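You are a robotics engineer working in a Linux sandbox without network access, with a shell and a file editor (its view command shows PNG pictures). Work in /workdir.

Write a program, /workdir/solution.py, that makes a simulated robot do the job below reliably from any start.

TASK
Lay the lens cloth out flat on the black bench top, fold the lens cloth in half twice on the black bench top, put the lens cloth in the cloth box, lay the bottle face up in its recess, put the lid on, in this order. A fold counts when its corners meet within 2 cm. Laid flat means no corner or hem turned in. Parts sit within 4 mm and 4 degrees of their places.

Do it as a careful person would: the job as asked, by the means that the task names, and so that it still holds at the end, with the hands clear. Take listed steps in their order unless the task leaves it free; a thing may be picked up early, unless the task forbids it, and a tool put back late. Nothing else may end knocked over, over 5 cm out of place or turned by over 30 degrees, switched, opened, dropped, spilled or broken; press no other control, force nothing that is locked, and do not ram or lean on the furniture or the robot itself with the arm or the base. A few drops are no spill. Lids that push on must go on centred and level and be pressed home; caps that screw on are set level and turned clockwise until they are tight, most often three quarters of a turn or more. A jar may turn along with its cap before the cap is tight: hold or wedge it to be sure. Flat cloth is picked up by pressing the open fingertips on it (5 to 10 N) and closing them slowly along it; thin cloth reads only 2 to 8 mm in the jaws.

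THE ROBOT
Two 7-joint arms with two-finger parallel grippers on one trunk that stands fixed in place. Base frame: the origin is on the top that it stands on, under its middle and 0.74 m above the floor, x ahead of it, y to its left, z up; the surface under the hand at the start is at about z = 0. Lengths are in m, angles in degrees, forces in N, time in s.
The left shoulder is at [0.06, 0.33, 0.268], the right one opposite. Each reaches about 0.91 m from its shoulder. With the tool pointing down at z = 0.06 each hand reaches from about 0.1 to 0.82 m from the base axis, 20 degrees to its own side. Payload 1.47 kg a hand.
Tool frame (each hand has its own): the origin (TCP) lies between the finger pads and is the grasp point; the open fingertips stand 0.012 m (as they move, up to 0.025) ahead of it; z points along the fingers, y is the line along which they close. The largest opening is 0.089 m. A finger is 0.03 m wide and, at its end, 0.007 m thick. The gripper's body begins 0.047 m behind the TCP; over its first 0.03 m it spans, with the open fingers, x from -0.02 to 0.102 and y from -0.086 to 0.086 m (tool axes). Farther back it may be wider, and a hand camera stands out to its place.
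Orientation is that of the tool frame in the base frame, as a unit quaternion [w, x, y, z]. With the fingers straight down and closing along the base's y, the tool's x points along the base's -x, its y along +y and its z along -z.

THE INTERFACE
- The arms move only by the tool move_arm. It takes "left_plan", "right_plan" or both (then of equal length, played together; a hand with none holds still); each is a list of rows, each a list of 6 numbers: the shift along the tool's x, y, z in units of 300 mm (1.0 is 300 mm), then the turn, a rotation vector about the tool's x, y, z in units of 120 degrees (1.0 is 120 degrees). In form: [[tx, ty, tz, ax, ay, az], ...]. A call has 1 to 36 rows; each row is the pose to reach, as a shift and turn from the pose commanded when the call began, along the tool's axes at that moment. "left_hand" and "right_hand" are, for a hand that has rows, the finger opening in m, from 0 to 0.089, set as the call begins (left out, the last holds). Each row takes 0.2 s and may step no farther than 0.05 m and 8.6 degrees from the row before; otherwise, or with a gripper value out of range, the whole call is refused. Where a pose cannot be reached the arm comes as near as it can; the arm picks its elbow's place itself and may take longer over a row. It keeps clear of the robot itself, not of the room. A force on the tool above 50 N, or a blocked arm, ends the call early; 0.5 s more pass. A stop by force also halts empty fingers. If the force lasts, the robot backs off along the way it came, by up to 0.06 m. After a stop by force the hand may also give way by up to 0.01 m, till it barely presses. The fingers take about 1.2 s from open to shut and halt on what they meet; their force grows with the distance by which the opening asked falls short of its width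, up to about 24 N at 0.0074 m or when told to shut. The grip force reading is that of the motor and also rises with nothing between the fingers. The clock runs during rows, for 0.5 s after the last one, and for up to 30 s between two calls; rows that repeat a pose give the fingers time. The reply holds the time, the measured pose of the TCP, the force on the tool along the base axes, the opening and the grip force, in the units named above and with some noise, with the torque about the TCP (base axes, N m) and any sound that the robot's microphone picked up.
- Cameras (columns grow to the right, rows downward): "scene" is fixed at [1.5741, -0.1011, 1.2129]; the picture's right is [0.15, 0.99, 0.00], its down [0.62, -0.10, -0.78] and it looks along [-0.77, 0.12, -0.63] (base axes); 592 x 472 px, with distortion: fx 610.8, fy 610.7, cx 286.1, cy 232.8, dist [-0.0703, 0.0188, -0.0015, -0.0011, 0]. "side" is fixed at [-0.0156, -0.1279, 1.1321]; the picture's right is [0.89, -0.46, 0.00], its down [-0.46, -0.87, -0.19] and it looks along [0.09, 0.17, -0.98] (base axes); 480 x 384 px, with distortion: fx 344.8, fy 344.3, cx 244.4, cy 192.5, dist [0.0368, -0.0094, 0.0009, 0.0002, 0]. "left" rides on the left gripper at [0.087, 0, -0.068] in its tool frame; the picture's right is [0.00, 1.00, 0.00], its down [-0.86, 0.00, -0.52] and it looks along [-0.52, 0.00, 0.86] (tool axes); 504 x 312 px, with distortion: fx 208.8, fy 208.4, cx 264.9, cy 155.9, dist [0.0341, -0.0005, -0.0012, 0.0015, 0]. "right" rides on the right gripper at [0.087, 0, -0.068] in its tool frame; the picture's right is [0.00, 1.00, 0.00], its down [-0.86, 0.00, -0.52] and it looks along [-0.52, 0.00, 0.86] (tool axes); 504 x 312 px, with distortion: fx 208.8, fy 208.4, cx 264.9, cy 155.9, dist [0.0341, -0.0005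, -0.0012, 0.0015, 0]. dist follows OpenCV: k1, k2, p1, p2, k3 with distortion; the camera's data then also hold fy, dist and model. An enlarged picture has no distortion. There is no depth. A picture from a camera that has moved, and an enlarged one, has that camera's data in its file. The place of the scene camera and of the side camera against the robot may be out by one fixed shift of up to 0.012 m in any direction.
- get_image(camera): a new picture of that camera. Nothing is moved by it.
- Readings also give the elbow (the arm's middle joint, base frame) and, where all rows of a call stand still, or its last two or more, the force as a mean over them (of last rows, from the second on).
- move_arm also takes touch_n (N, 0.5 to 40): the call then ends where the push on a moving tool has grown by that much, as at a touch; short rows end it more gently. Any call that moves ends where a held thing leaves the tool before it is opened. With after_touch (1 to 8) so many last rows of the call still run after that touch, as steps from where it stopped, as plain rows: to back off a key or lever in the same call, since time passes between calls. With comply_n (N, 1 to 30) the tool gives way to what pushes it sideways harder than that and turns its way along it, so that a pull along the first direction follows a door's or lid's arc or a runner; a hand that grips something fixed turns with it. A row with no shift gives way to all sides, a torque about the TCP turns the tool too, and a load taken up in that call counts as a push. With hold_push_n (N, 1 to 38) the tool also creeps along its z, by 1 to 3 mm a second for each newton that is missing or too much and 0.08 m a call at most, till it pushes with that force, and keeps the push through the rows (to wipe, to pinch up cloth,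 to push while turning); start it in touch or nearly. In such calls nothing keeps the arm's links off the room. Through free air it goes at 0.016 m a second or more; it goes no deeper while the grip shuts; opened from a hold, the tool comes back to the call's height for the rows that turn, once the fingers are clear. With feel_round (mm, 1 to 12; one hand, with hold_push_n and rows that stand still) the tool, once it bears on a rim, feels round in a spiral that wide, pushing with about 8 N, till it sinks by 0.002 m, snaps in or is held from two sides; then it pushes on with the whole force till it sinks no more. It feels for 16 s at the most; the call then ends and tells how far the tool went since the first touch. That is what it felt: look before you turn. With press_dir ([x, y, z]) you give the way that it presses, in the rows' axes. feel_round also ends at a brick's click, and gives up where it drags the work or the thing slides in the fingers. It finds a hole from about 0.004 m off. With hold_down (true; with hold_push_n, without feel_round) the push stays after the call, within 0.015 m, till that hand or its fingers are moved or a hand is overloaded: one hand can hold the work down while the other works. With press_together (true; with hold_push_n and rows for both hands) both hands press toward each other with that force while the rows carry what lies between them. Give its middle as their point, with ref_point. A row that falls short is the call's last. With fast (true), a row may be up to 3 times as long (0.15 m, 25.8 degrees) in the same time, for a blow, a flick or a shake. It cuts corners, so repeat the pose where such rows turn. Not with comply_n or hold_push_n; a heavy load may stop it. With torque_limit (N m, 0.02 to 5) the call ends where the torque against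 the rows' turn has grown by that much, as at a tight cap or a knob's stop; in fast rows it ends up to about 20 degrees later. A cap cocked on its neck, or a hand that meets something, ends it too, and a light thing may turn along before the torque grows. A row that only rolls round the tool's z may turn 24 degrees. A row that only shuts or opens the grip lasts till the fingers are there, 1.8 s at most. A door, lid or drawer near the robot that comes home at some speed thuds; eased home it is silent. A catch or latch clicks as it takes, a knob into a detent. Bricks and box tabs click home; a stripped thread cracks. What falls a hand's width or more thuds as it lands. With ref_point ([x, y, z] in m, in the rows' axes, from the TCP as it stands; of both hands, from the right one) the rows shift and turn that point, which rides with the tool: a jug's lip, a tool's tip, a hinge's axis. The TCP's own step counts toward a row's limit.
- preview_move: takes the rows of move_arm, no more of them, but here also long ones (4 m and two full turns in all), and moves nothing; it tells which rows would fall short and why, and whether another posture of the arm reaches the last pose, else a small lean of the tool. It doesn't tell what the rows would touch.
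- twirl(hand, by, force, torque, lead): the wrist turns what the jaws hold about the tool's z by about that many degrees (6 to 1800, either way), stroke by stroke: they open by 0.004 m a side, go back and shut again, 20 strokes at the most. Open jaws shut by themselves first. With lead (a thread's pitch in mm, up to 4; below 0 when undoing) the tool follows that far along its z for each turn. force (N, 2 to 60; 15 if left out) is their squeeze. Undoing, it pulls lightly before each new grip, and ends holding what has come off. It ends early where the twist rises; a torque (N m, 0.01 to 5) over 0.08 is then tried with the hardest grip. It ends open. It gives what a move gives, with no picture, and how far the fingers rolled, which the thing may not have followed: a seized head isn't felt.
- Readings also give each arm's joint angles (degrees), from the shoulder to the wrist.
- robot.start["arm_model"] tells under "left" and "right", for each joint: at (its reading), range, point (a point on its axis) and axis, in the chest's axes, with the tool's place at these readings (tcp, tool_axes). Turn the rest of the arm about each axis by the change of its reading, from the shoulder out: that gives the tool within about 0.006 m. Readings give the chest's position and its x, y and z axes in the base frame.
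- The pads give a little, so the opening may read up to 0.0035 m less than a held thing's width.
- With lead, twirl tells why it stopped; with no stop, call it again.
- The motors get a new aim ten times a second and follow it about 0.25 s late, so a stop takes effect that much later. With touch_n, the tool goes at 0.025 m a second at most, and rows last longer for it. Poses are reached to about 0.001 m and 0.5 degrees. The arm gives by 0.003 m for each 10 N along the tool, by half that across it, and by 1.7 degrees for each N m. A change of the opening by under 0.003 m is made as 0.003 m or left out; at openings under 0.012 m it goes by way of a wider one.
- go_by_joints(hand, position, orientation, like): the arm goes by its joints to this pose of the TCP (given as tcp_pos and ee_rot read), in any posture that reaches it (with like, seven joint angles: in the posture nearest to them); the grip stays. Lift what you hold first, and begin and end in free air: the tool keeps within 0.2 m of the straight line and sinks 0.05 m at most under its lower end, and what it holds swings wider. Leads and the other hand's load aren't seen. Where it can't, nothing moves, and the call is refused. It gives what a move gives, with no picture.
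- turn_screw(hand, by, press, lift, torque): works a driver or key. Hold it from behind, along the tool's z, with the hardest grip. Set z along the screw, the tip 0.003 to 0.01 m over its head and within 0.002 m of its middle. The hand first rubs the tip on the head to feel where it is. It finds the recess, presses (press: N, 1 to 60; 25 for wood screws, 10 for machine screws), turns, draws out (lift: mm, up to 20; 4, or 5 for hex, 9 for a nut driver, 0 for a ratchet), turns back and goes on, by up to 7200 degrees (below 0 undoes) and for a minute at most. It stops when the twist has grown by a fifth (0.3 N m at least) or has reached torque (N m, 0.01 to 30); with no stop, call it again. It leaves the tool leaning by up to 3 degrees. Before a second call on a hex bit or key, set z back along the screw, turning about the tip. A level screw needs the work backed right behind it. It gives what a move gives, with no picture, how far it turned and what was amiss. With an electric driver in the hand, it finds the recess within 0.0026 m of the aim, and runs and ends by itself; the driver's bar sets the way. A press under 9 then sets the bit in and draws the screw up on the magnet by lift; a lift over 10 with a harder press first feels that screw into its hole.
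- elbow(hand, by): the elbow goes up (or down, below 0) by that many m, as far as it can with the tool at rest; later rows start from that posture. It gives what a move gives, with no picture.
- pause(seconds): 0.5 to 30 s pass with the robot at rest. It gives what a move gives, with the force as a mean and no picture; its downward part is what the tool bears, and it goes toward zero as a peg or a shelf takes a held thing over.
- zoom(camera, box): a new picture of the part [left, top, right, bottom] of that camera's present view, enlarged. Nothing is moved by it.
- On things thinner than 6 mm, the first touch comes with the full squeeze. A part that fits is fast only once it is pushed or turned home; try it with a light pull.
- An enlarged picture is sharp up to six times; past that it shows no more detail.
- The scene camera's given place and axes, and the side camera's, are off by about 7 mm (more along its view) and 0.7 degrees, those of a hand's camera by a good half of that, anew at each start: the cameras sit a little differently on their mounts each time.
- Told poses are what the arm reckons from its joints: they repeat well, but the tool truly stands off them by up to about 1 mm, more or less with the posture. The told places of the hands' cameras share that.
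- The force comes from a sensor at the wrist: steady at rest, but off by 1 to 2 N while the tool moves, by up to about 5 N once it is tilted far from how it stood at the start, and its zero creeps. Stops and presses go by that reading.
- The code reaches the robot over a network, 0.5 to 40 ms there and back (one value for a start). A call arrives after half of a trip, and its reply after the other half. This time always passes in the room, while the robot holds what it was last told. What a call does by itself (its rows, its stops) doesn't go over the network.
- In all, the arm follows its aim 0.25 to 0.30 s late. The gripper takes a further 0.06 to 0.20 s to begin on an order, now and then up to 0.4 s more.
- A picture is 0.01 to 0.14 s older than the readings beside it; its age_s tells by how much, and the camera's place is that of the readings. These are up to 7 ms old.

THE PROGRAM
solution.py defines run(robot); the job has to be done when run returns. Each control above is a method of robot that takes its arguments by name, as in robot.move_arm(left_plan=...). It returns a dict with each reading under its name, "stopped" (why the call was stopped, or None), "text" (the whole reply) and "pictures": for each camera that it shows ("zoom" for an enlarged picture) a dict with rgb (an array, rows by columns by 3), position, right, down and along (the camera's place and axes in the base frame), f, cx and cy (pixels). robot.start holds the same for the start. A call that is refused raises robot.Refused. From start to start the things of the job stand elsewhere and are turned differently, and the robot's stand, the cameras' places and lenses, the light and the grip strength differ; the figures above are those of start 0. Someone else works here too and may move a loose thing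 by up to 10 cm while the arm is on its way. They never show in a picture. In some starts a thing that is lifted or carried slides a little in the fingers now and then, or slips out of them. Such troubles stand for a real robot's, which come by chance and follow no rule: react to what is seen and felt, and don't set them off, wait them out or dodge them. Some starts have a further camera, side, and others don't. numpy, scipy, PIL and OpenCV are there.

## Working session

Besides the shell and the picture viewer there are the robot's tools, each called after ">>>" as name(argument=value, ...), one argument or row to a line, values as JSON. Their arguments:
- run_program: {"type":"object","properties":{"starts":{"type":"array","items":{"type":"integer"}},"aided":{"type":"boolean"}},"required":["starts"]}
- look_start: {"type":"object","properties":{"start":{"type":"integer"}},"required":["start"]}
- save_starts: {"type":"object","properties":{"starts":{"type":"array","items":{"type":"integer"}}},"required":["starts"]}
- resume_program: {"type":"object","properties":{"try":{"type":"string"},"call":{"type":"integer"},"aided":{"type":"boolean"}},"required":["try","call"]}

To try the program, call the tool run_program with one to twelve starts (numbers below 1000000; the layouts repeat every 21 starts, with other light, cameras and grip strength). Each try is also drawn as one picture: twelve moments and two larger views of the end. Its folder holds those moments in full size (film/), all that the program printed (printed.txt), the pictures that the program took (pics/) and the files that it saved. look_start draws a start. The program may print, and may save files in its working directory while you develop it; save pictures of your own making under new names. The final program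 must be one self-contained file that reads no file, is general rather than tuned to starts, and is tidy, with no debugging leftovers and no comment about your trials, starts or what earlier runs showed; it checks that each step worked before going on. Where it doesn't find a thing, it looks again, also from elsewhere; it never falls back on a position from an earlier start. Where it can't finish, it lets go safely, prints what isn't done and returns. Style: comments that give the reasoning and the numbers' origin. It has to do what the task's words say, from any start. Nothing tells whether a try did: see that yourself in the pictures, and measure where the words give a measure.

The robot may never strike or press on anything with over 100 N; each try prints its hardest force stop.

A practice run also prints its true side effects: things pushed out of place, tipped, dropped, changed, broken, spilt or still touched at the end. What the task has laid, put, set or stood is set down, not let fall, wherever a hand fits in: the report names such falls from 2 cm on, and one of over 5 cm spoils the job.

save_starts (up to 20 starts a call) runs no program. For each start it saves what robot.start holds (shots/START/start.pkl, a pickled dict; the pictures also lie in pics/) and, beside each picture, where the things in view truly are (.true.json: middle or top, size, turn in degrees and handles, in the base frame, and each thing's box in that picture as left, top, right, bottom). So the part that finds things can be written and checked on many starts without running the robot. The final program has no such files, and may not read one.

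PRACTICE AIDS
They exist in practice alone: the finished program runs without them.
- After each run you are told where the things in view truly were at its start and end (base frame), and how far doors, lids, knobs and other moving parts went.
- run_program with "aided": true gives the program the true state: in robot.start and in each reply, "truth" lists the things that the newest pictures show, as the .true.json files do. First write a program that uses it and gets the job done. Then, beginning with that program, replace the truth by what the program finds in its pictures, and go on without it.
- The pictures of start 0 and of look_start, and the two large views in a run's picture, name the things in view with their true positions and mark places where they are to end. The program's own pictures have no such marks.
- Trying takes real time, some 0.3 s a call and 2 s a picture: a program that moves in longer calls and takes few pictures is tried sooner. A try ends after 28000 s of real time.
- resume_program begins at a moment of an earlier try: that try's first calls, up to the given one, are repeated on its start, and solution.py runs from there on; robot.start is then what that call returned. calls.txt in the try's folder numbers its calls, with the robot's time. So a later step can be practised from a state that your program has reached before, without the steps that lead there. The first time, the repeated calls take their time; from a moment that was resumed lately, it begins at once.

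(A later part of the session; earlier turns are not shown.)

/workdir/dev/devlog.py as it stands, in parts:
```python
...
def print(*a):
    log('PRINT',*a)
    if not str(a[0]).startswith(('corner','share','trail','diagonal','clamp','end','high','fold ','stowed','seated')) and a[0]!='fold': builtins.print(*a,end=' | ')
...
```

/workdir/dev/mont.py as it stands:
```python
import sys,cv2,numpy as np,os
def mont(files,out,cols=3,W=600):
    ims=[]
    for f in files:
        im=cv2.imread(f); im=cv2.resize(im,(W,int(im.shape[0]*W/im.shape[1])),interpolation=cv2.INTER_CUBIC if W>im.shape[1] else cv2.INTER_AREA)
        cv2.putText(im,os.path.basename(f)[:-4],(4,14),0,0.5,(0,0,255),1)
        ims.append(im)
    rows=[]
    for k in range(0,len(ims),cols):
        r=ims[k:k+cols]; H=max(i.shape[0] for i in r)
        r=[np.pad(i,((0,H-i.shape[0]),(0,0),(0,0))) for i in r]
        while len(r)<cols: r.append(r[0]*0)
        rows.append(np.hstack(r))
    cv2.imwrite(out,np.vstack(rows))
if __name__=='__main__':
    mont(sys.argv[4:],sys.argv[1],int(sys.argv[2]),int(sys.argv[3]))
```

>>> run_program(
  starts=[138,139,140,141,142,143,144,145,146,147,148,149],
  aided=false,
)

```text
start 138: the program ran to its end; ended at 4493 s after 2910 calls; force stops 0; side effects: none; picture: runs/075_start138/film.png
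truly, at the start (base frame, m): lens cloth middle [0.295, 0.148, 0.021], its own corners [[0.333, 0.085, 0.001], [0.269, 0.143, 0.001], [0.212, 0.264, 0.001], [0.267, 0.136, 0.031]], 18% lying open; black bench top top [0.165, 0.13, 0.0], turned 90.0 degrees; cloth box top [0.343, 0.48, 0.004], turned 90.0 degrees; cleaner bottle middle [0.118, -0.164, 0.014], turned -64.0 degrees; box lid middle [0.352, -0.137, 0.019], turned -176.0 degrees; cloth box middle [0.305, 0.48, 0.025], turned 90.0 degrees
truly, at the end (base frame, m): lens cloth middle [0.342, 0.491, 0.009], its own corners [[0.415, 0.57, 0.014], [0.413, 0.564, 0.009], [0.417, 0.566, 0.008], [0.407, 0.569, 0.017]], 26% lying open; black bench top top [0.165, 0.13, 0.0], turned 90.0 degrees; cloth box top [0.343, 0.48, 0.004], turned 90.0 degrees; cleaner bottle middle [0.244, 0.214, 0.017], turned -154.0 degrees; box lid middle [0.386, -0.347, 0.019], turned -90.0 degrees; cloth box middle [0.305, 0.48, 0.025], turned 90.0 degrees; red tape gun middle [0.302, -0.743, 0.029], turned -175.0 degrees
be seen
moving the bottle: the bottle was not found
left hand: the bottle is not to be seen
right hand: the bottle is not to be seen
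moving the bottle: the bottle was not found
left hand: the bottle is not to be seen
right hand: the bottle is not to be seen
moving the bottle: the bottle was not found
left hand: the bottle is not to be seen
right hand: the bottle is not to be seen
moving the bottle: the bottle was not found
left hand: the bottle is not to be seen
right hand: the bottle is not to be seen
moving the bottle: the bottle was not found
left hand: the bottle is not to be seen
right hand: the bottle is not to be seen
moving the bottle: the bottle was not found
left hand: the bottle is not to be seen
right hand: the bottle is not to be seen
moving the bottle: the bottle was not found
left hand: the bottle is not to be seen
right hand: the bottle is not to be seen
moving the bottle: the bottle was not found
left hand: the bottle is not to be seen
right hand: the bottle is not to be seen
moving the bottle: the bottle was not found
placing the bottle: the bottle could not be moved
left hand: the bottle is not to be seen
right hand: the bottle is not to be seen
moving the bottle: the bottle was not found
left hand: the bottle is not to be seen
right hand: the bottle is not to be seen
moving the bottle: the bottle was not found
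left hand: the bottle is not to be seen
right hand: the bottle is not to be seen
moving the bottle: the bottle was not found
left hand: the bottle is not to be seen
right hand: the bottle is not to be seen
moving the bottle: the bottle was not found
left hand: the bottle is not to be seen
right hand: the bottle is not to be seen
moving the bottle: the bottle was not found
left hand: the bottle is not to be seen
right hand: the bottle is not to be seen
moving the bottle: the bottle was not found
left hand: the bottle is not to be seen
right hand: the bottle is not to be seen
moving the bottle: the bottle was not found
left hand: the bottle is not to be seen
right hand: the bottle is not to be seen
moving the bottle: the bottle was not found
left hand: the bottle is not to be seen
right hand: the bottle is not to be seen
moving the bottle: the bottle was not found
left hand: the bottle is not to be seen
right hand: the bottle is not to be seen
moving the bottle: the bottle was not found
placing the bottle: the bottle could not be moved
Stopped: the bottle would not go into its seat. Not done: packing the bottle; putting the lid on.

start 139: the program ran to its end; ended at 2414 s after 1367 calls; force stops 1, the hardest at 50 N; side effects: none; picture: runs/075_start139/film.png
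truly, at the start (base frame, m): lens cloth middle [0.237, -0.118, 0.02], its own corners [[0.248, -0.2, 0.001], [0.221, -0.121, 0.001], [0.251, 0.019, 0.001], [0.206, -0.124, 0.045]], 17% lying open; black bench top top [0.165, -0.07, 0.0], turned 90.0 degrees; cloth box top [0.343, 0.28, 0.004], turned 90.0 degrees; cleaner bottle middle [0.163, -0.485, 0.014], turned -74.0 degrees; box lid middle [0.381, -0.435, 0.019], turned 10.0 degrees; red tape gun middle [0.301, -0.943, 0.029], turned -175.0 degrees; cloth box middle [0.305, 0.28, 0.025], turned 90.0 degrees; label feeder middle [0.064, -1.096, 0.038], turned 90.0 degrees
truly, at the end (base frame, m): lens cloth middle [0.317, -0.021, 0.002], its own corners [[0.443, -0.204, 0.004], [0.483, 0.092, 0.012], [0.192, 0.16, 0.013], [0.136, -0.146, 0.006]], 100% lying open; black bench top top [0.165, -0.07, 0.0], turned 90.0 degrees; cloth box top [0.345, 0.285, 0.004], turned 90.0 degrees; cleaner bottle middle [0.163, -0.485, 0.014], turned -74.0 degrees; box lid middle [0.381, -0.435, 0.019], turned 10.0 degrees; cloth box middle [0.307, 0.285, 0.025], turned 90.0 degrees; yellow test lead middle [0.373, 0.686, 0.003]
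39 s: done with finding the things
39 s: done with making room
46 s: the cloth is 16% open, and not yet flat
160 s: the cloth is 39% open, and not yet flat
285 s: the cloth is 43% open, and not yet flat
395 s: the cloth is 74% open, and not yet flat
laying the cloth flat: there is too little cloth between the hands
457 s: the cloth is 37% open, and not yet flat
585 s: the cloth is 67% open, and not yet flat
736 s: the cloth is 49% open, and not yet flat
laying the cloth flat: stopped in row 1 (right hand): the force on the tool passed its limit at 50 N (the readings are from after the stop); the commanded pose is now the measured one
798 s: the cloth is 54% open, and not yet flat
931 s: the cloth lies flat
976 s: the cloth is folded once
1037 s: the cloth is folded twice
folding the cloth: the fold's outline is 94 mm out
1098 s: the cloth is 14% open, and not yet flat
laying the cloth flat: the cloth stays bundled up
1408 s: the cloth is 44% open, and not yet flat
1523 s: the cloth is 42% open, and not yet flat
1645 s: the cloth is 90% open, and not yet flat
1860 s: the cloth is 100% open, and not yet flat
2058 s: the cloth is 102% open, and not yet flat
2228 s: the cloth is 101% open, and not yet flat
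laying the cloth flat: the left hand has no room at [0.21 0.15]
2414 s: the cloth is 101% open, and not yet flat
Stopped: the cloth would not lie flat. Not done: laying out, folding and packing the cloth; packing the bottle; putting the lid on.

start 140: the program ran to its end; ended at 944 s after 555 calls; force stops 0; side effects: none; picture: runs/075_start140/film.png
truly, at the start (base frame, m): lens cloth middle [0.254, 0.035, 0.023], its own corners [[0.308, -0.017, 0.001], [0.246, 0.016, 0.001], [0.186, 0.137, 0.002], [0.216, 0.011, 0.029]], 19% lying open; black bench top top [0.165, 0.03, 0.0], turned 90.0 degrees; cloth box top [0.343, 0.38, 0.004], turned 90.0 degrees; cleaner bottle middle [0.072, -0.174, 0.014], turned -77.0 degrees; box lid middle [0.343, -0.341, 0.019], turned -178.0 degrees; cloth box middle [0.305, 0.38, 0.025], turned 90.0 degrees
truly, at the end (base frame, m): lens cloth middle [0.341, 0.393, 0.01], its own corners [[0.428, 0.454, 0.01], [0.424, 0.456, 0.008], [0.426, 0.463, 0.006], [0.418, 0.457, 0.019]], 26% lying open; black bench top top [0.165, 0.03, 0.0], turned 90.0 degrees; cloth box top [0.342, 0.382, 0.004], turned 90.0 degrees; cleaner bottle middle [0.204, 0.383, 0.018], turned -91.0 degrees; box lid middle [0.304, 0.382, 0.061], turned -90.0 degrees; cloth box middle [0.304, 0.382, 0.025], turned 90.0 degrees; yellow test lead middle [0.373, 0.786, 0.003]; yellow lead plug middle [0.253, 0.764, 0.006], turned 90.0 degrees
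37 s: done with finding the things
63 s: done with making room
65 s: the cloth is 18% open, and not yet flat
237 s: the cloth is 51% open, and not yet flat
440 s: the cloth is 55% open, and not yet flat
655 s: the cloth lies flat
700 s: the cloth is folded once
763 s: the cloth is folded twice
817 s: done with laying out, folding and packing the cloth
885 s: done with packing the bottle
942 s: done with putting the lid on

start 141: the program ran to its end; ended at 669 s after 385 calls; force stops 0; side effects: none; picture: runs/075_start141/film.png
truly, at the start (base frame, m): lens cloth middle [0.271, -0.127, 0.022], its own corners [[0.307, -0.19, 0.001], [0.241, -0.146, 0.002], [0.194, -0.008, 0.001], [0.288, -0.141, 0.06]], 18% lying open; black bench top top [0.165, -0.17, 0.0], turned 90.0 degrees; cloth box top [0.343, 0.18, 0.004], turned 90.0 degrees; cleaner bottle middle [0.08, -0.563, 0.014], turned 59.0 degrees; box lid middle [0.298, -0.513, 0.019], turned 4.0 degrees; cloth box middle [0.305, 0.18, 0.025], turned 90.0 degrees
truly, at the end (base frame, m): lens cloth middle [0.341, 0.184, 0.009], its own corners [[0.415, 0.249, 0.015], [0.415, 0.264, 0.005], [0.423, 0.249, 0.008], [0.417, 0.249, 0.01]], 27% lying open; black bench top top [0.165, -0.17, 0.0], turned 90.0 degrees; cloth box top [0.344, 0.179, 0.004], turned 90.0 degrees; cleaner bottle middle [0.205, 0.178, 0.018], turned 90.0 degrees; box lid middle [0.306, 0.178, 0.061], turned 90.0 degrees; yellow test lead middle [0.373, 0.586, 0.003]; yellow lead plug middle [0.253, 0.608, 0.006], turned 90.0 degrees; white test lead middle [0.373, 0.696, 0.003]; cloth box middle [0.306, 0.179, 0.025], turned 90.0 degrees
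37 s: done with finding the things
37 s: done with making room
40 s: the cloth is 18% open, and not yet flat
laying the cloth flat: stopped in row 13 (left hand): the held thing left the tool; the commanded pose is now the measured one
125 s: the cloth is 42% open, and not yet flat
232 s: the cloth is 63% open, and not yet flat
384 s: the cloth lies flat
432 s: the cloth is folded once
492 s: the cloth is folded twice
547 s: done with laying out, folding and packing the cloth
611 s: done with packing the bottle
667 s: done with putting the lid on

start 142: the program ran to its end; ended at 1315 s after 793 calls; force stops 0; side effects: none; picture: runs/075_start142/film.png
truly, at the start (base frame, m): lens cloth middle [0.227, 0.089, 0.022], its own corners [[0.247, 0.023, 0.001], [0.227, 0.114, 0.001], [0.167, 0.225, 0.001], [0.266, 0.088, 0.053]], 19% lying open; black bench top top [0.165, 0.03, 0.0], turned 90.0 degrees; cloth box top [0.343, 0.38, 0.004], turned 90.0 degrees; cleaner bottle middle [0.132, -0.2, 0.014], turned -172.0 degrees; box lid middle [0.335, -0.243, 0.019], turned 176.0 degrees; cloth box middle [0.305, 0.38, 0.025], turned 90.0 degrees
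truly, at the end (base frame, m): lens cloth middle [0.338, 0.394, 0.01], its own corners [[0.418, 0.461, 0.014], [0.405, 0.461, 0.017], [0.415, 0.465, 0.01], [0.406, 0.465, 0.014]], 25% lying open; black bench top top [0.165, 0.03, 0.0], turned 90.0 degrees; cloth box top [0.341, 0.382, 0.004], turned 90.0 degrees; cleaner bottle middle [0.202, 0.383, 0.018], turned -91.0 degrees; box lid middle [0.303, 0.382, 0.061], turned 90.0 degrees; cloth box middle [0.303, 0.382, 0.025], turned 90.0 degrees; yellow lead plug middle [0.253, 0.764, 0.006], turned 90.0 degrees
36 s: done with finding the things
moving the bottle: the bottle is not in the fingers
102 s: done with making room
105 s: the cloth is 18% open, and not yet flat
taking the cloth: the left arm has no room that way
256 s: the cloth is 38% open, and not yet flat
367 s: the cloth lies flat
414 s: the cloth is folded once
taking up the folded cloth: not all layers are in the fingers
539 s: the cloth is folded once
folding the cloth: the fold's outline is 15 mm out
619 s: the cloth is 26% open, and not yet flat
732 s: the cloth is 38% open, and not yet flat
838 s: the cloth is 93% open, and not yet flat
942 s: the cloth lies flat
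988 s: the cloth is folded once
1049 s: the cloth is folded twice
1101 s: done with laying out, folding and packing the cloth
moving the bottle: stopped in row 6 (right hand): the held thing left the tool; the commanded pose is now the measured one
placing the bottle: stopped in row 5 (left hand): the held thing left the tool; the commanded pose is now the measured one
1231 s: done with packing the bottle
placing the lid: stopped in row 6 (left hand): the held thing left the tool; the commanded pose is now the measured one
1312 s: done with putting the lid on

start 143: the program ran to its end; ended at 3414 s after 883 calls; force stops 0; side effects: none; picture: runs/075_start143/film.png
truly, at the start (base frame, m): lens cloth middle [0.188, 0.131, 0.021], its own corners [[0.239, 0.078, 0.001], [0.166, 0.123, 0.004], [0.113, 0.243, 0.001], [0.158, 0.118, 0.039]], 18% lying open; black bench top top [0.165, 0.13, 0.0], turned 90.0 degrees; cloth box top [0.343, 0.48, 0.004], turned 90.0 degrees; cleaner bottle middle [0.002, -0.137, 0.014], turned 74.0 degrees; box lid middle [0.287, -0.149, 0.019], turned -173.0 degrees; cloth box middle [0.305, 0.48, 0.025], turned 90.0 degrees
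truly, at the end (base frame, m): lens cloth middle [0.341, 0.492, 0.009], its own corners [[0.418, 0.567, 0.015], [0.403, 0.57, 0.015], [0.418, 0.569, 0.005], [0.413, 0.564, 0.007]], 26% lying open; black bench top top [0.165, 0.13, 0.0], turned 90.0 degrees; cloth box top [0.343, 0.48, 0.004], turned 90.0 degrees; cleaner bottle middle [-0.084, -0.156, 0.014], turned 75.0 degrees; box lid middle [0.386, -0.348, 0.019], turned -90.0 degrees; cloth box middle [0.305, 0.48, 0.025], turned 90.0 degrees
ight arm has no room that way
moving the bottle: the right arm has no room that way
moving the bottle: the right arm has no room that way
moving the bottle: the right arm has no room that way
moving the bottle: the right arm has no room that way
moving the bottle: the right arm has no room that way
moving the bottle: the right arm has no room that way
moving the bottle: the right arm has no room that way
moving the bottle: the right arm has no room that way
placing the bottle: the bottle could not be moved
moving the bottle: the right arm has no room that way
moving the bottle: the right arm has no room that way
moving the bottle: the right arm has no room that way
moving the bottle: the right arm has no room that way
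moving the bottle: the right arm has no room that way
moving the bottle: the right arm has no room that way
moving the bottle: the right arm has no room that way
moving the bottle: the right arm has no room that way
moving the bottle: the right arm has no room that way
moving the bottle: the right arm has no room that way
placing the bottle: the bottle could not be moved
moving the bottle: the right arm has no room that way
moving the bottle: the right arm has no room that way
moving the bottle: the right arm has no room that way
moving the bottle: the right arm has no room that way
moving the bottle: the right arm has no room that way
moving the bottle: the right arm has no room that way
moving the bottle: the right arm has no room that way
moving the bottle: the right arm has no room that way
moving the bottle: the right arm has no room that way
moving the bottle: the right arm has no room that way
placing the bottle: the bottle could not be moved
moving the bottle: the right arm has no room that way
moving the bottle: the right arm has no room that way
moving the bottle: the right arm has no room that way
moving the bottle: the right arm has no room that way
moving the bottle: the right arm has no room that way
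moving the bottle: the right arm has no room that way
moving the bottle: the right arm has no room that way
moving the bottle: the right arm has no room that way
moving the bottle: the right arm has no room that way
moving the bottle: the right arm has no room that way
placing the bottle: the bottle could not be moved
Stopped: the bottle would not go into its seat. Not done: packing the bottle; putting the lid on.
clearing the right hand: the right arm has no room that way
clearing the right hand: the right arm has no room that way

start 144: the program ran to its end; ended at 2230 s after 1318 calls; force stops 0; side effects: lens cloth on the floor; picture: runs/075_start144/film.png
truly, at the start (base frame, m): lens cloth middle [0.24, -0.124, 0.023], its own corners [[0.287, -0.181, 0.001], [0.214, -0.128, 0.003], [0.146, -0.018, 0.001], [0.293, -0.092, 0.005]], 21% lying open; black bench top top [0.165, -0.17, 0.0], turned 90.0 degrees; cloth box top [0.343, 0.18, 0.004], turned 90.0 degrees; cleaner bottle middle [0.119, -0.55, 0.014], turned -118.0 degrees; box lid middle [0.33, -0.578, 0.019], turned 156.0 degrees; cloth box middle [0.305, 0.18, 0.025], turned 90.0 degrees
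truly, at the end (base frame, m): lens cloth middle [0.512, -0.249, -0.724], its own corners [[0.554, -0.367, -0.739], [0.429, -0.304, -0.732], [0.544, -0.047, -0.708], [0.455, -0.267, -0.739]], 25% lying open; black bench top top [0.165, -0.17, 0.0], turned 90.0 degrees; cloth box top [0.343, 0.18, 0.004], turned 90.0 degrees; cleaner bottle middle [0.119, -0.55, 0.014], turned -118.0 degrees; box lid middle [0.33, -0.578, 0.019], turned 156.0 degrees; yellow test lead middle [0.373, 0.586, 0.003]; white test lead middle [0.373, 0.696, 0.003]; cloth box middle [0.305, 0.18, 0.025], turned 90.0 degrees
37 s: done with finding the things
37 s: done with making room
40 s: the cloth is 20% open, and not yet flat
174 s: the cloth is 50% open, and not yet flat
248 s: the cloth is 67% open, and not yet flat
339 s: the cloth is 99% open, and not yet flat
490 s: the cloth lies flat
541 s: the cloth is folded once
614 s: the cloth is folded twice
folding the cloth: the fold's outline is 17 mm out
676 s: the cloth is 24% open, and not yet flat
825 s: the cloth is 69% open, and not yet flat
970 s: the cloth is 99% open, and not yet flat
1097 s: the cloth is 100% open, and not yet flat
laying the cloth flat: the left hand has no room at [0.22 0.05]
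1185 s: the cloth is 100% open, and not yet flat
1324 s: the cloth is 100% open, and not yet flat
laying the cloth flat: the left hand has no room at [0.22 0.05]
1422 s: the cloth is 101% open, and not yet flat
1560 s: the cloth is 100% open, and not yet flat
1760 s: the cloth lies flat
1804 s: the cloth is folded once
1863 s: the cloth is folded twice
folding the cloth: the fold's outline is 15 mm out
1923 s: the cloth is 24% open, and not yet flat
2082 s: the cloth is 48% open, and not yet flat
looking for the cloth: the cloth is not in view
looking for the cloth: that yellow patch is too small
looking for the cloth: the cloth is not in view
looking for the cloth: the cloth is not in view
looking for the cloth: the cloth is not in view
laying the cloth flat: the cloth is not to be seen
looking for the cloth: the cloth is not in view
looking for the cloth: that yellow patch is too small
looking for the cloth: the cloth is not in view
looking for the cloth: the cloth is not in view
looking for the cloth: the cloth is not in view
laying the cloth flat: the cloth is not to be seen
looking for the cloth: the cloth is not in view
looking for the cloth: that yellow patch is too small
looking for the cloth: the cloth is not in view
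looking for the cloth: the cloth is not in view
looking for the cloth: the cloth is not in view
laying the cloth flat: the cloth is not to be seen
Stopped: the cloth is lost. Not done: laying out, folding and packing the cloth; packing the bottle; putting the lid on.

start 145: the program ran to its end; ended at 4156 s after 2828 calls; force stops 0; side effects: none; picture: runs/075_start145/film.png
truly, at the start (base frame, m): lens cloth middle [0.311, 0.031, 0.017], its own corners [[0.355, -0.03, 0.001], [0.276, 0.034, 0.003], [0.219, 0.134, 0.001], [0.371, 0.1, 0.001]], 22% lying open; black bench top top [0.165, 0.03, 0.0], turned 90.0 degrees; cloth box top [0.343, 0.38, 0.004], turned 90.0 degrees; cleaner bottle middle [0.076, -0.133, 0.014], turned -148.0 degrees; box lid middle [0.282, -0.42, 0.019], turned 90.0 degrees; cloth box middle [0.305, 0.38, 0.025], turned 90.0 degrees
truly, at the end (base frame, m): lens cloth middle [0.345, 0.383, 0.01], its own corners [[0.429, 0.449, 0.01], [0.421, 0.452, 0.014], [0.417, 0.457, 0.008], [0.423, 0.447, 0.006]], 26% lying open; black bench top top [0.165, 0.03, 0.0], turned 90.0 degrees; cloth box top [0.343, 0.38, 0.004], turned 90.0 degrees; cleaner bottle middle [0.279, -0.047, 0.014], turned -76.0 degrees; box lid middle [0.282, -0.42, 0.019], turned 90.0 degrees; cloth box middle [0.305, 0.38, 0.025], turned 90.0 degrees; yellow test lead middle [0.373, 0.786, 0.003]; yellow lead plug middle [0.253, 0.764, 0.006], turned 90.0 degrees
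be seen
moving the bottle: the bottle was not found
left hand: the bottle is not to be seen
right hand: the bottle is not to be seen
moving the bottle: the bottle was not found
left hand: the bottle is not to be seen
right hand: the bottle is not to be seen
moving the bottle: the bottle was not found
left hand: the bottle is not to be seen
right hand: the bottle is not to be seen
moving the bottle: the bottle was not found
left hand: the bottle is not to be seen
right hand: the bottle is not to be seen
moving the bottle: the bottle was not found
left hand: the bottle is not to be seen
right hand: the bottle is not to be seen
moving the bottle: the bottle was not found
left hand: the bottle is not to be seen
right hand: the bottle is not to be seen
moving the bottle: the bottle was not found
left hand: the bottle is not to be seen
right hand: the bottle is not to be seen
moving the bottle: the bottle was not found
left hand: the bottle is not to be seen
right hand: the bottle is not to be seen
moving the bottle: the bottle was not found
placing the bottle: the bottle could not be moved
left hand: the bottle is not to be seen
right hand: the bottle is not to be seen
moving the bottle: the bottle was not found
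left hand: the bottle is not to be seen
right hand: the bottle is not to be seen
moving the bottle: the bottle was not found
left hand: the bottle is not to be seen
right hand: the bottle is not to be seen
moving the bottle: the bottle was not found
left hand: the bottle is not to be seen
right hand: the bottle is not to be seen
moving the bottle: the bottle was not found
left hand: the bottle is not to be seen
right hand: the bottle is not to be seen
moving the bottle: the bottle was not found
left hand: the bottle is not to be seen
right hand: the bottle is not to be seen
moving the bottle: the bottle was not found
left hand: the bottle is not to be seen
right hand: the bottle is not to be seen
moving the bottle: the bottle was not found
left hand: the bottle is not to be seen
right hand: the bottle is not to be seen
moving the bottle: the bottle was not found
left hand: the bottle is not to be seen
right hand: the bottle is not to be seen
moving the bottle: the bottle was not found
left hand: the bottle is not to be seen
right hand: the bottle is not to be seen
moving the bottle: the bottle was not found
placing the bottle: the bottle could not be moved
Stopped: the bottle would not go into its seat. Not done: packing the bottle; putting the lid on.

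start 146: the program ran to its end; ended at 612 s after 350 calls; force stops 0; side effects: none; picture: runs/075_start146/film.png
truly, at the start (base frame, m): lens cloth middle [0.278, -0.141, 0.02], its own corners [[0.316, -0.208, 0.001], [0.248, -0.148, 0.001], [0.176, -0.042, 0.001], [0.247, -0.15, 0.035]], 19% lying open; black bench top top [0.165, -0.17, 0.0], turned 90.0 degrees; cloth box top [0.343, 0.18, 0.004], turned 90.0 degrees; cleaner bottle middle [0.052, -0.566, 0.014], turned 157.0 degrees; box lid middle [0.331, -0.604, 0.019], turned 110.0 degrees; cloth box middle [0.305, 0.18, 0.025], turned 90.0 degrees
truly, at the end (base frame, m): lens cloth middle [0.348, 0.191, 0.008], its own corners [[0.426, 0.256, 0.017], [0.43, 0.256, 0.009], [0.433, 0.258, 0.007], [0.427, 0.263, 0.005]], 27% lying open; black bench top top [0.165, -0.17, 0.0], turned 90.0 degrees; cloth box top [0.345, 0.179, 0.004], turned 90.0 degrees; cleaner bottle middle [0.208, 0.179, 0.018], turned -90.0 degrees; box lid middle [0.308, 0.179, 0.061], turned 90.0 degrees; yellow test lead middle [0.373, 0.586, 0.003]; yellow lead plug middle [0.253, 0.564, 0.006], turned 90.0 degrees; white test lead middle [0.373, 0.696, 0.003]; cloth box middle [0.307, 0.179, 0.025], turned 90.0 degrees
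38 s: done with finding the things
38 s: done with making room
42 s: the cloth is 18% open, and not yet flat
164 s: the cloth is 53% open, and not yet flat
328 s: the cloth lies flat
374 s: the cloth is folded once
436 s: the cloth is folded twice
490 s: done with laying out, folding and packing the cloth
553 s: done with packing the bottle
609 s: done with putting the lid on

start 147: the program ran to its end; ended at 319 s after 208 calls; force stops 0; side effects: lens cloth on the floor; picture: runs/075_start147/film.png
truly, at the start (base frame, m): lens cloth middle [0.198, 0.12, 0.018], its own corners [[0.213, 0.042, 0.001], [0.172, 0.126, 0.001], [0.149, 0.258, 0.001], [0.158, 0.145, 0.028]], 19% lying open; black bench top top [0.165, 0.13, 0.0], turned 90.0 degrees; cloth box top [0.343, 0.48, 0.004], turned 90.0 degrees; cleaner bottle middle [0.095, -0.173, 0.014], turned 38.0 degrees; box lid middle [0.348, -0.169, 0.019], turned 165.0 degrees; cloth box middle [0.305, 0.48, 0.025], turned 90.0 degrees
truly, at the end (base frame, m): lens cloth middle [0.548, -0.058, -0.727], its own corners [[0.473, 0.078, -0.737], [0.537, -0.049, -0.736], [0.552, -0.264, -0.737], [0.613, -0.065, -0.739]], 41% lying open; black bench top top [0.165, 0.13, 0.0], turned 90.0 degrees; cloth box top [0.343, 0.48, 0.004], turned 90.0 degrees; cleaner bottle middle [0.095, -0.173, 0.014], turned 38.0 degrees; box lid middle [0.385, -0.35, 0.019], turned 87.0 degrees; cloth box middle [0.305, 0.48, 0.025], turned 90.0 degrees; red tape gun middle [0.301, -0.743, 0.029], turned -175.0 degrees
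42 s: done with finding the things
moving the lid: the lid is not in the fingers
82 s: done with making room
87 s: the cloth is 18% open, and not yet flat
187 s: the cloth is 49% open, and not yet flat
looking for the cloth: the cloth is not in view
looking for the cloth: the cloth is not in view
looking for the cloth: the cloth is not in view
looking for the cloth: the cloth is not in view
looking for the cloth: the cloth is not in view
laying the cloth flat: the cloth is not to be seen
looking for the cloth: the cloth is not in view
looking for the cloth: the cloth is not in view
looking for the cloth: the cloth is not in view
looking for the cloth: the cloth is not in view
looking for the cloth: the cloth is not in view
laying the cloth flat: the cloth is not to be seen
looking for the cloth: the cloth is not in view
looking for the cloth: the cloth is not in view
looking for the cloth: the cloth is not in view
looking for the cloth: the cloth is not in view
looking for the cloth: the cloth is not in view
laying the cloth flat: the cloth is not to be seen
Stopped: the cloth is lost. Not done: laying out, folding and packing the cloth; packing the bottle; putting the lid on.

start 148: the program ran to its end; ended at 1026 s after 623 calls; force stops 0; side effects: none; picture: runs/075_start148/film.png
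truly, at the start (base frame, m): lens cloth middle [0.234, -0.017, 0.021], its own corners [[0.276, -0.08, 0.001], [0.208, -0.026, 0.001], [0.163, 0.104, 0.001], [0.221, -0.018, 0.063]], 18% lying open; black bench top top [0.165, 0.03, 0.0], turned 90.0 degrees; cloth box top [0.343, 0.38, 0.004], turned 90.0 degrees; cleaner bottle middle [0.036, -0.148, 0.014], turned -133.0 degrees; box lid middle [0.333, -0.354, 0.019], turned -161.0 degrees; cloth box middle [0.305, 0.38, 0.025], turned 90.0 degrees
truly, at the end (base frame, m): lens cloth middle [0.343, 0.389, 0.009], its own corners [[0.426, 0.455, 0.01], [0.406, 0.443, 0.011], [0.422, 0.458, 0.016], [0.419, 0.464, 0.006]], 26% lying open; black bench top top [0.165, 0.03, 0.0], turned 90.0 degrees; cloth box top [0.346, 0.387, 0.004], turned 90.0 degrees; cleaner bottle middle [0.208, 0.386, 0.018], turned 90.0 degrees; box lid middle [0.308, 0.387, 0.061], turned -90.0 degrees; cloth box middle [0.308, 0.387, 0.025], turned 90.0 degrees
36 s: done with finding the things
60 s: done with making room
62 s: the cloth is 17% open, and not yet flat
167 s: the cloth is 46% open, and not yet flat
257 s: the cloth is 62% open, and not yet flat
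485 s: the cloth is 101% open, and not yet flat
684 s: the cloth lies flat
729 s: the cloth is folded once
790 s: the cloth is folded twice
845 s: done with laying out, folding and packing the cloth
moving the bottle: stopped in row 5 (right hand): the held thing left the tool; the commanded pose is now the measured one
944 s: done with packing the bottle
1023 s: done with putting the lid on

start 149: the program ran to its end; ended at 651 s after 397 calls; force stops 0; side effects: none; picture: runs/075_start149/film.png
truly, at the start (base frame, m): lens cloth middle [0.244, 0.02, 0.02], its own corners [[0.269, -0.047, 0.001], [0.246, 0.034, 0.001], [0.214, 0.162, 0.001], [0.307, 0.047, 0.001]], 20% lying open; black bench top top [0.165, 0.03, 0.0], turned 90.0 degrees; cloth box top [0.343, 0.38, 0.004], turned 90.0 degrees; cleaner bottle middle [0.023, -0.206, 0.014], turned -93.0 degrees; box lid middle [0.332, -0.409, 0.019], turned 87.0 degrees; cloth box middle [0.305, 0.38, 0.025], turned 90.0 degrees
truly, at the end (base frame, m): lens cloth middle [0.344, 0.385, 0.011], its own corners [[0.423, 0.45, 0.006], [0.427, 0.447, 0.017], [0.421, 0.451, 0.016], [0.412, 0.439, 0.005]], 24% lying open; black bench top top [0.165, 0.03, 0.0], turned 90.0 degrees; cloth box top [0.344, 0.382, 0.004], turned 90.0 degrees; cleaner bottle middle [0.207, 0.383, 0.018], turned -91.0 degrees; box lid middle [0.307, 0.382, 0.061], turned 90.0 degrees; cloth box middle [0.306, 0.382, 0.025], turned 90.0 degrees; yellow test lead middle [0.373, 0.786, 0.003]; yellow lead plug middle [0.253, 0.764, 0.006], turned 90.0 degrees
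36 s: done with finding the things
36 s: done with making room
41 s: the cloth is 19% open, and not yet flat
141 s: the cloth is 46% open, and not yet flat
231 s: the cloth is 65% open, and not yet flat
367 s: the cloth lies flat
412 s: the cloth is folded once
472 s: the cloth is folded twice
526 s: done with laying out, folding and packing the cloth
593 s: done with packing the bottle
648 s: done with putting the lid on
```

```bash
cd /workdir; cp -r src bak/src_075; cat > dev/t91.py <<'E'
import sys,glob; sys.path.insert(0,'dev')
from mont import mont
def pics(run,lo,hi):
    fs=sorted(glob.glob(f'runs/{run}/pics/*_zoom.png'),key=lambda f:int(f.split('/')[-1].split('_')[0]))
    ts=[l.split()[:2] for l in open(f'runs/{run}/calls.txt') if 'zoom' in l]
    r=[(f,c,t) for f,(c,t) in zip(fs,ts) if lo<=float(t)<=hi]
    print(run,[(f.split('/')[-1][:-9],c,t) for f,c,t in r]); return [f for f,_,_ in r]
if __name__=='__main__':
    mont(pics('075_start147',185,262)[:8]+pics('075_start144',2080,2160)[:8],'falls.png',4,400)
E
python3 dev/t91.py; awk '$2>185 && $2<265' runs/075_start147/calls.txt | tr '\n' ';'; echo; for s in 138 143 145; do echo == $s; grep -n -m14 -A0 "" runs/075_start$s/printed.txt | cut -c1-130; grep -A8 "done with laying" runs/075_start$s/printed.txt | cut -c1-130; done
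```

```text
075_start147 [('148', '123', '186.8'), ('153', '127', '194.3'), ('163', '136', '206.2'), ('186', '156', '241.4'), ('187', '157', '241.5'), ('195', '164', '254.1'), ('199', '168', '259.9')]
075_start144 [('1294', '1224', '2081.7'), ('1299', '1228', '2089.4'), ('1310', '1239', '2112.0'), ('1335', '1264', '2153.4'), ('1336', '1265', '2153.5')]
121 185.2 s go_by_joints;122 186.8 s move_arm;123 186.8 s zoom;124 189.3 s go_by_joints;125 192.7 s go_by_joints;126 194.2 s move_arm;127 194.3 s zoom;128 195.9 s move_arm;129 197.3 s move_arm;130 198.5 s move_arm;131 199.9 s move_arm;132 201.4 s move_arm;133 202.7 s move_arm;134 203.5 s move_arm;135 206.2 s go_by_joints;136 206.2 s zoom;137 207.7 s move_arm;138 209.1 s move_arm;139 210.3 s move_arm;140 211.4 s move_arm;141 212.8 s move_arm;142 218.4 s move_arm;143 220.1 s move_arm;144 225.7 s move_arm;145 226.4 s move_arm;146 227.4 s move_arm;147 228.3 s move_arm;148 229.2 s move_arm;149 229.9 s move_arm;150 231.3 s move_arm;151 232.5 s move_arm;152 233.7 s move_arm;153 237.3 s move_arm;154 239.7 s move_arm;155 241.4 s move_arm;156 241.4 s zoom;157 241.5 s zoom;158 243.7 s move_arm;159 245.2 s move_arm;160 246.8 s move_arm;161 248.4 s go_by_joints;162 252.5 s go_by_joints;163 254.0 s move_arm;164 254.1 s zoom;165 256.6 s go_by_joints;166 257.8 s go_by_joints;167 259.9 s move_arm;168 259.9 s zoom;169 262.1 s go_by_joints;170 262.2 s zoom;171 264.6 s go_by_joints;
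== 138
1:40 s: done with finding the things
2:moving the lid: the lid is not in the fingers
3:110 s: done with making room
4:112 s: the cloth is 16% open, and not yet flat
5:308 s: the cloth is 56% open, and not yet flat
6:432 s: the cloth lies flat
7:478 s: the cloth is folded once
8:540 s: the cloth is folded twice
9:597 s: done with laying out, folding and packing the cloth
10:placing the bottle: stopped in row 10 (left hand): the held thing left the tool; the commanded pose is now the measured one
11:left hand: the bottle is not to be seen
12:right hand: the bottle is not to be seen
13:moving the bottle: the bottle was not found
14:left hand: the bottle is not to be seen
597 s: done with laying out, folding and packing the cloth
placing the bottle: stopped in row 10 (left hand): the held thing left the tool; the commanded pose is now the measured one
left hand: the bottle is not to be seen
right hand: the bottle is not to be seen
moving the bottle: the bottle was not found
left hand: the bottle is not to be seen
right hand: the bottle is not to be seen
moving the bottle: the bottle was not found
left hand: the bottle is not to be seen
== 143
1:38 s: done with finding the things
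2:64 s: done with making room
3:67 s: the cloth is 16% open, and not yet flat
4:183 s: the cloth is 46% open, and not yet flat
5:375 s: the cloth is 47% open, and not yet flat
6:485 s: the cloth is 38% open, and not yet flat
7:576 s: the cloth is 50% open, and not yet flat
8:657 s: the cloth is 50% open, and not yet flat
9:805 s: the cloth is 43% open, and not yet flat
10:914 s: the cloth lies flat
11:966 s: the cloth is folded once
12:1028 s: the cloth is folded twice
13:1082 s: done with laying out, folding and packing the cloth
14:moving the bottle: the bottle is not in the fingers
1082 s: done with laying out, folding and packing the cloth
moving the bottle: the bottle is not in the fingers
moving the bottle: the right arm has no room that way
moving the bottle: the right arm has no room that way
moving the bottle: the right arm has no room that way
moving the bottle: the right arm has no room that way
moving the bottle: the right arm has no room that way
moving the bottle: the right arm has no room that way
moving the bottle: the right arm has no room that way
== 145
1:36 s: done with finding the things
2:36 s: done with making room
3:41 s: the cloth is 21% open, and not yet flat
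4:163 s: the cloth is 48% open, and not yet flat
5:283 s: the cloth lies flat
6:329 s: the cloth is folded once
7:389 s: the cloth is folded twice
8:442 s: done with laying out, folding and packing the cloth
9:moving the bottle: the bottle is not in the fingers
10:placing the bottle: stopped in row 6 (left hand): the held thing left the tool; the commanded pose is now the measured one
11:left hand: the bottle is not to be seen
12:right hand: the bottle is not to be seen
13:moving the bottle: the bottle was not found
14:left hand: the bottle is not to be seen
442 s: done with laying out, folding and packing the cloth
moving the bottle: the bottle is not in the fingers
placing the bottle: stopped in row 6 (left hand): the held thing left the tool; the commanded pose is now the measured one
left hand: the bottle is not to be seen
right hand: the bottle is not to be seen
moving the bottle: the bottle was not found
left hand: the bottle is not to be seen
right hand: the bottle is not to be seen
moving the bottle: the bottle was not found
```

```bash
cd /workdir; cat src/50_rigid.py
```

```text
# ------------------------------------------------------------- rigid things
# the poses for closing, for the thing upright in the fingers, and for its goal
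Grip = namedtuple("Grip", "take held put")


class Porter:
    """Finds and carries the box's lid and the bottle."""

    def __init__(self, arms, eyes):
        self.arms, self.eyes = arms, eyes
        self.things = arms.things

    def at_box(self, frame):
        return BOX in self.things and outside(frame[None, :2], self.things[BOX], *BOX.size[:2])[0] < 0.02

    def locate(self, thing, hand):
        """Measures where the thing now stands. If that hand does not find it, the other one searches."""
        guess = self.things.get(thing)
        lift = thing.seat[2] if guess is not None and self.at_box(guess) else 0.0
        for searcher in (hand, other(hand)):
            self.arms.park(other(searcher))
            try:
                seen = self.eyes.find(searcher, thing, guess, lift)
                self.things[thing] = seen.frame
                return seen
            except Trouble as trouble:
                print(f"{searcher} hand: {trouble}")
        raise Trouble(f"the {thing.name} was not found")

    def accounts_for(self, view):
        """Whether all that is blue or green in the working area belongs to a thing at its known place.
        Left of the box lie other people's things."""
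        low, high = (WALL_X + 0.01, self.things[BOX][1] - 0.95), (BENCH_FRONT - 0.01, self.things[BOX][1] + 0.22)
        for _, edge, _ in view.patches(is_blue, LID.top, 0.002) + view.patches(is_green, BOTTLE.top, 0.0006):
            away = np.min([outside(view.on_plane(edge, z), frame, *thing.size[:2])
                           for thing, frame in self.things.items() for z in (0, thing.size[2])], axis=0)
            inside = ((view.on_plane(edge, 0) > low) & (view.on_plane(edge, 0) < high)).all(axis=1)
            if inside.mean() > 0.6 and np.mean(inside & (away > 0.025)) > 0.15:
                return False
        return True

    def grips(self, hand, thing, seen, goals, floor):
        """Ways to take the thing and put it down at a goal, either way round, the best first. The hand
        leans as little as will do, and about the line of closing, so that the pads stay flat on the thing;
        leaning away from the camera lets that see what is held. Only in a tight place does it close
        rolled or turned askew; the thing then falls into line with the pads as they meet it."""
        arm = self.arms.arm[hand]

        def roomy(q, margin=0.008):
            return self.arms.suits(hand, q, margin) and self.arms.suits(hand, raised(q, q[2] + 0.025), margin)

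        def cost(grip):
            lean = grip.held[4:] @ towards(grip.held[3])
            return (round(max(-lean, 3 * lean)),
                    2 * abs(grip.put[3] - grip.held[3]) + abs(grip.held[3] - arm.heading(grip.held)))

        rough = thing is BOTTLE and floor == 0 and not self.at_box(seen.frame)
        liberties = product((0, 6, -6, 12, -12, 18, -18), (0, 18, -18, 35, -35)) if rough else [(0, 0)]
        for roll, askew in sorted(liberties, key=lambda degrees: 2.5 * abs(degrees[0]) + abs(degrees[1])):
            frame, holds = seen.frame + [0, 0, askew], []
            for lean, turn in product(range(-42, 34, 3), thing.turns):
                yaw = arm.yaw_near(frame, frame[2] + turn)
                held = pose(frame[:2], 0, yaw, lean * towards(yaw))
                held[2] = touch_height(held, thing.thickness) + thing.tips_at + seen.lift
                take = held + np.r_[0, 0, 0, 0, roll * towards(yaw + 90)]
                holds += [(take, held)] * int(roomy(take))
            for goal in goals if rough and roll == askew == 0 else goals[:12]:
                grips = []
                for (take, held), flip in product(holds, (0, 180)):
                    put = raised(moved(held, frame, goal + [0, 0, flip]), held[2] - seen.lift + floor)
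                    grips.append(Grip(take, held, np.r_[put[:3], arm.yaw_near(put, put[3]), put[4:]]))
                # the elbow drifts on the way to the box, which takes a further 8 mm of room
                free = (grip for grip in sorted(grips, key=cost) if roomy(grip.put, 0.016 if floor else 0.008))
                yield from islice(free, 1 if roll or askew else 8)

    def holds(self, hand, thing):
        return self.arms.rehearsing or abs(self.arms.opening(hand) - thing.thickness) < 0.004

    def pick_up(self, hand, thing, q, spare):
        """Closes the fingers on the thing, coming down with that much to spare between them."""
        arms = self.arms
        arms.hop(hand, arms.arm[hand].eased(raised(q, max(0.12, q[2] + 0.05))))
        arms.move({hand: raised(q, q[2] + 0.045)}, grip=thing.thickness + spare, rest=4)
        if arms.move({hand: [raised(q, q[2] + 0.025), q]}, touch_n=6):
            raise Trouble(f"the fingers met something above the {thing.name}")
        arms.grip([hand], 0.0)
        if not self.holds(hand, thing):
            raise Slip(f"the {thing.name} is not in the fingers")

    def swing(self, hand, thing, goal):
        """Takes the held thing to the goal pose, at that pose's height. Beside the arm's column it goes
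        round that, and it is turned mostly where it is the farthest from it."""
        arm = self.arms.arm[hand]
        pivot = np.r_[arm.shoulder[:2], 0]

        def to_front(q):
            excess = arm.heading(q) - np.clip(arm.heading(q), -45, 45)
            return [moved(q, pivot, pivot - [0, 0, turn])
                    for turn in np.linspace(0, excess, 1 + int(abs(excess) / 10 + 0.99))]

        out, back = to_front(raised(self.arms.at(hand), goal[2])), to_front(goal)[::-1]
        first, last = out[-1], back[0]
        turn = arm.yaw_near(last, last[3]) - first[3]
        across = []
        for t in np.linspace(0, 1, 3 + int(abs(turn) / 12))[1:-1]:
            share = t ** 2 if arm.radius(last) > arm.radius(first) else 1 - (1 - t) ** 2
            across.append(moved(first, np.r_[first[:2], 0], np.r_[first[:2] + t * (last - first)[:2], turn * share]))
        for leg in (out, across + back) if len(out) > 1 else (out + across + back,):
            self.arms.move({hand: leg}, step=0.03, exact=thing is LID)
            self.arms.elbow_up(hand)
        if not self.holds(hand, thing):
            raise Slip(f"the {thing.name} has slipped")

    def lower(self, hand, q):
        """Lowers the held thing until it stands. Returns how far above q that is."""
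        self.arms.move({hand: raised(q, q[2] + 0.02)}, exact=True, step=0.02)
        self.arms.move({hand: raised(q, q[2] - 0.006)}, exact=True, touch_n=5)
        return self.arms.at(hand)[2] - q[2]

    def seat(self, hand, thing, q):
        """Lowers the thing into its seat, which has some 3 mm of play. If it comes to stand high,
        on a rim, the hand tries 4 mm to each side, and stays where it got the lowest."""
        heights = {}
        for along, across in sorted(product((0, 0.004, -0.004), repeat=2), key=lambda step: np.hypot(*step)):
            offset = tuple(along * towards(q[3]) + across * towards(q[3] + 90))
            heights[offset] = self.lower(hand, shifted(q, offset))
            if heights[offset] < thing.seated_within:
                return
            self.arms.rise([hand], q[2] + 0.02, exact=True)
        self.lower(hand, shifted(q, min(heights, key=heights.get)))

    def release(self, hand, thing, spare):
        self.arms.grip([hand], thing.thickness + spare)
        self.arms.move({hand: raised(self.arms.at(hand), self.arms.at(hand)[2] + 0.02)})
        self.arms.rise([hand], 0.135)

    def _transfer(self, hand, thing, grip, from_box, to_box, height):
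        arms = self.arms
        self.pick_up(hand, thing, grip.take, thing.spare_in_box if from_box else 0.03)
        self.swing(hand, thing, raised(grip.put, height))
        if to_box:
            self.seat(hand, thing, grip.put)
        else:
            self.lower(hand, grip.put)
        if to_box and thing is LID:
            arms.grip([hand], 0.0, rest=4, hold_push_n=15, press_dir=list(arms.frame(hand)[1].inv().apply([0, 0, -1])))
        self.release(hand, thing, thing.spare_in_box if to_box else 0.012)

    def carry(self, hand, thing, seen, goals):
        """Takes the thing to the first of the goals for which all moves are free. Returns whether there was one."""
        arms = self.arms
        arms.park(other(hand))
        from_box, to_box = self.at_box(seen.frame), self.at_box(goals[0])
        seen = seen._replace(lift=seen.lift if from_box or seen.lift > 0.004 else 0.0)
        with arms.working_on(thing, *[BOX] * int(from_box or to_box)) as frames:
            grips = islice(self.grips(hand, thing, seen, goals, thing.seat[2] * to_box), 150)
            # A thing that tips or slides in the fingers would catch the box's rim, so it is carried as high as may be.
            lifts = (BOX.top + 0.045, BOX.top + 0.025) if from_box or to_box else (0.045,)
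            for grip, lift in ((grip, lift) for grip in grips for lift in lifts):
                height = grip.held[2] + max(lift - seen.lift, 0.015)
                if arms.can(self._transfer, hand, thing, grip, from_box, to_box, height):
                    try:
                        self._transfer(hand, thing, grip, from_box, to_box, height)
                    except Barred:
                        if self.holds(hand, thing) and arms.now[hand + "_grip_force"] > 5:  # back to where it came from
                            arms.rise([hand], height, exact=True)
                            self.swing(hand, thing, raised(grip.held, height))
                            self.lower(hand, grip.held)
                        raise
                    finally:
                        frames[thing] = np.r_[arms.at(hand)[:2], seen.frame[2] + arms.at(hand)[3] - grip.held[3]]
                        self._empty(hand, thing)
                    return True
        return False

    def _empty(self, hand, thing):
        """After a mishap: sets down what the hand still holds, right where it is, and clears the hand away."""
        arms = self.arms
        if arms.now[hand + "_grip_force"] > 5:
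            if self.holds(hand, thing):
                arms.move({hand: raised(arms.at(hand), TIPS_DOWN)}, touch_n=5)
            self.release(hand, thing, thing.spare_in_box)
        arms.rise([hand], 0.135)

    def shift(self, thing, goals, will_do):
        """Puts the thing on the bench at one of the goals, unless the place where it stands will do."""
        for _ in range(10):
            try:
                seen = self.locate(thing, self._nearer_hand(thing))
                if seen.lift < 0.004 and will_do(seen.frame):
                    return
                hand = self._nearer_hand(thing)
                if not any(self.carry(h, thing, seen, goals) for h in (hand, other(hand))):
                    break
            except Trouble as trouble:
                print(f"moving the {thing.name}: {trouble}")
        raise Trouble(f"the {thing.name} could not be moved")

    def _nearer_hand(self, thing):
        return "left" if self.things[thing][1] > 0 or self.at_box(self.things[thing]) else "right"

    def install(self, thing, middle):
        """Puts the thing on its seat at the box. Only the left hand is sure to reach that, so the
        thing first goes to the middle of the bench; there it also gets its turn."""
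        along, turn, floor = thing.seat

        def seat():
            box = self.locate(BOX, "left").frame
            return np.r_[box[:2] + along * towards(box[2]), box[2] + turn]

        def handy(frame):
            return apart(frame, thing.size, self.things[BOX], BOX.size) > 0.02 and any(
                dist(frame[:2], spot[:2]) < slack and abs(wrap(frame[2] - spot[2], 180)) < 500 * slack
                for spot in spots)

        slack = thing.slack
        for _ in range(12):
            try:
                spots = self._free_spots(thing, np.r_[middle, self.things[BOX][2] + turn])
                self.shift(thing, spots, handy)
                goal = seat()
                if not self.carry("left", thing, self.locate(thing, "left"), [goal]):
                    slack = 0.02
                    raise Trouble("the way to the box is not free")
                seen = self.locate(thing, "left")
                if thing is BOTTLE:  # the box may have been moved meanwhile; under the lid, the height tells
                    goal = seat()
                if -0.006 < seen.lift - floor < thing.seated_within and dist(seen.frame[:2], goal[:2]) < 0.012:
                    return
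                print(f"the {thing.name} is not in its seat")
            except Trouble as trouble:
                print(f"placing the {thing.name}: {trouble}")
        raise Trouble(f"the {thing.name} would not go into its seat")

    def _free_spots(self, thing, wanted):
        spots = [wanted + [x, y, 0] for y in (0, -0.04, 0.04, -0.1, 0.1) for x in (0, -0.04)]
        return [spot for spot in spots if all(apart(spot, thing.size, frame, t.size) > 0.03
                                              for t, frame in self.things.items() if t is not thing)] or [wanted]
```

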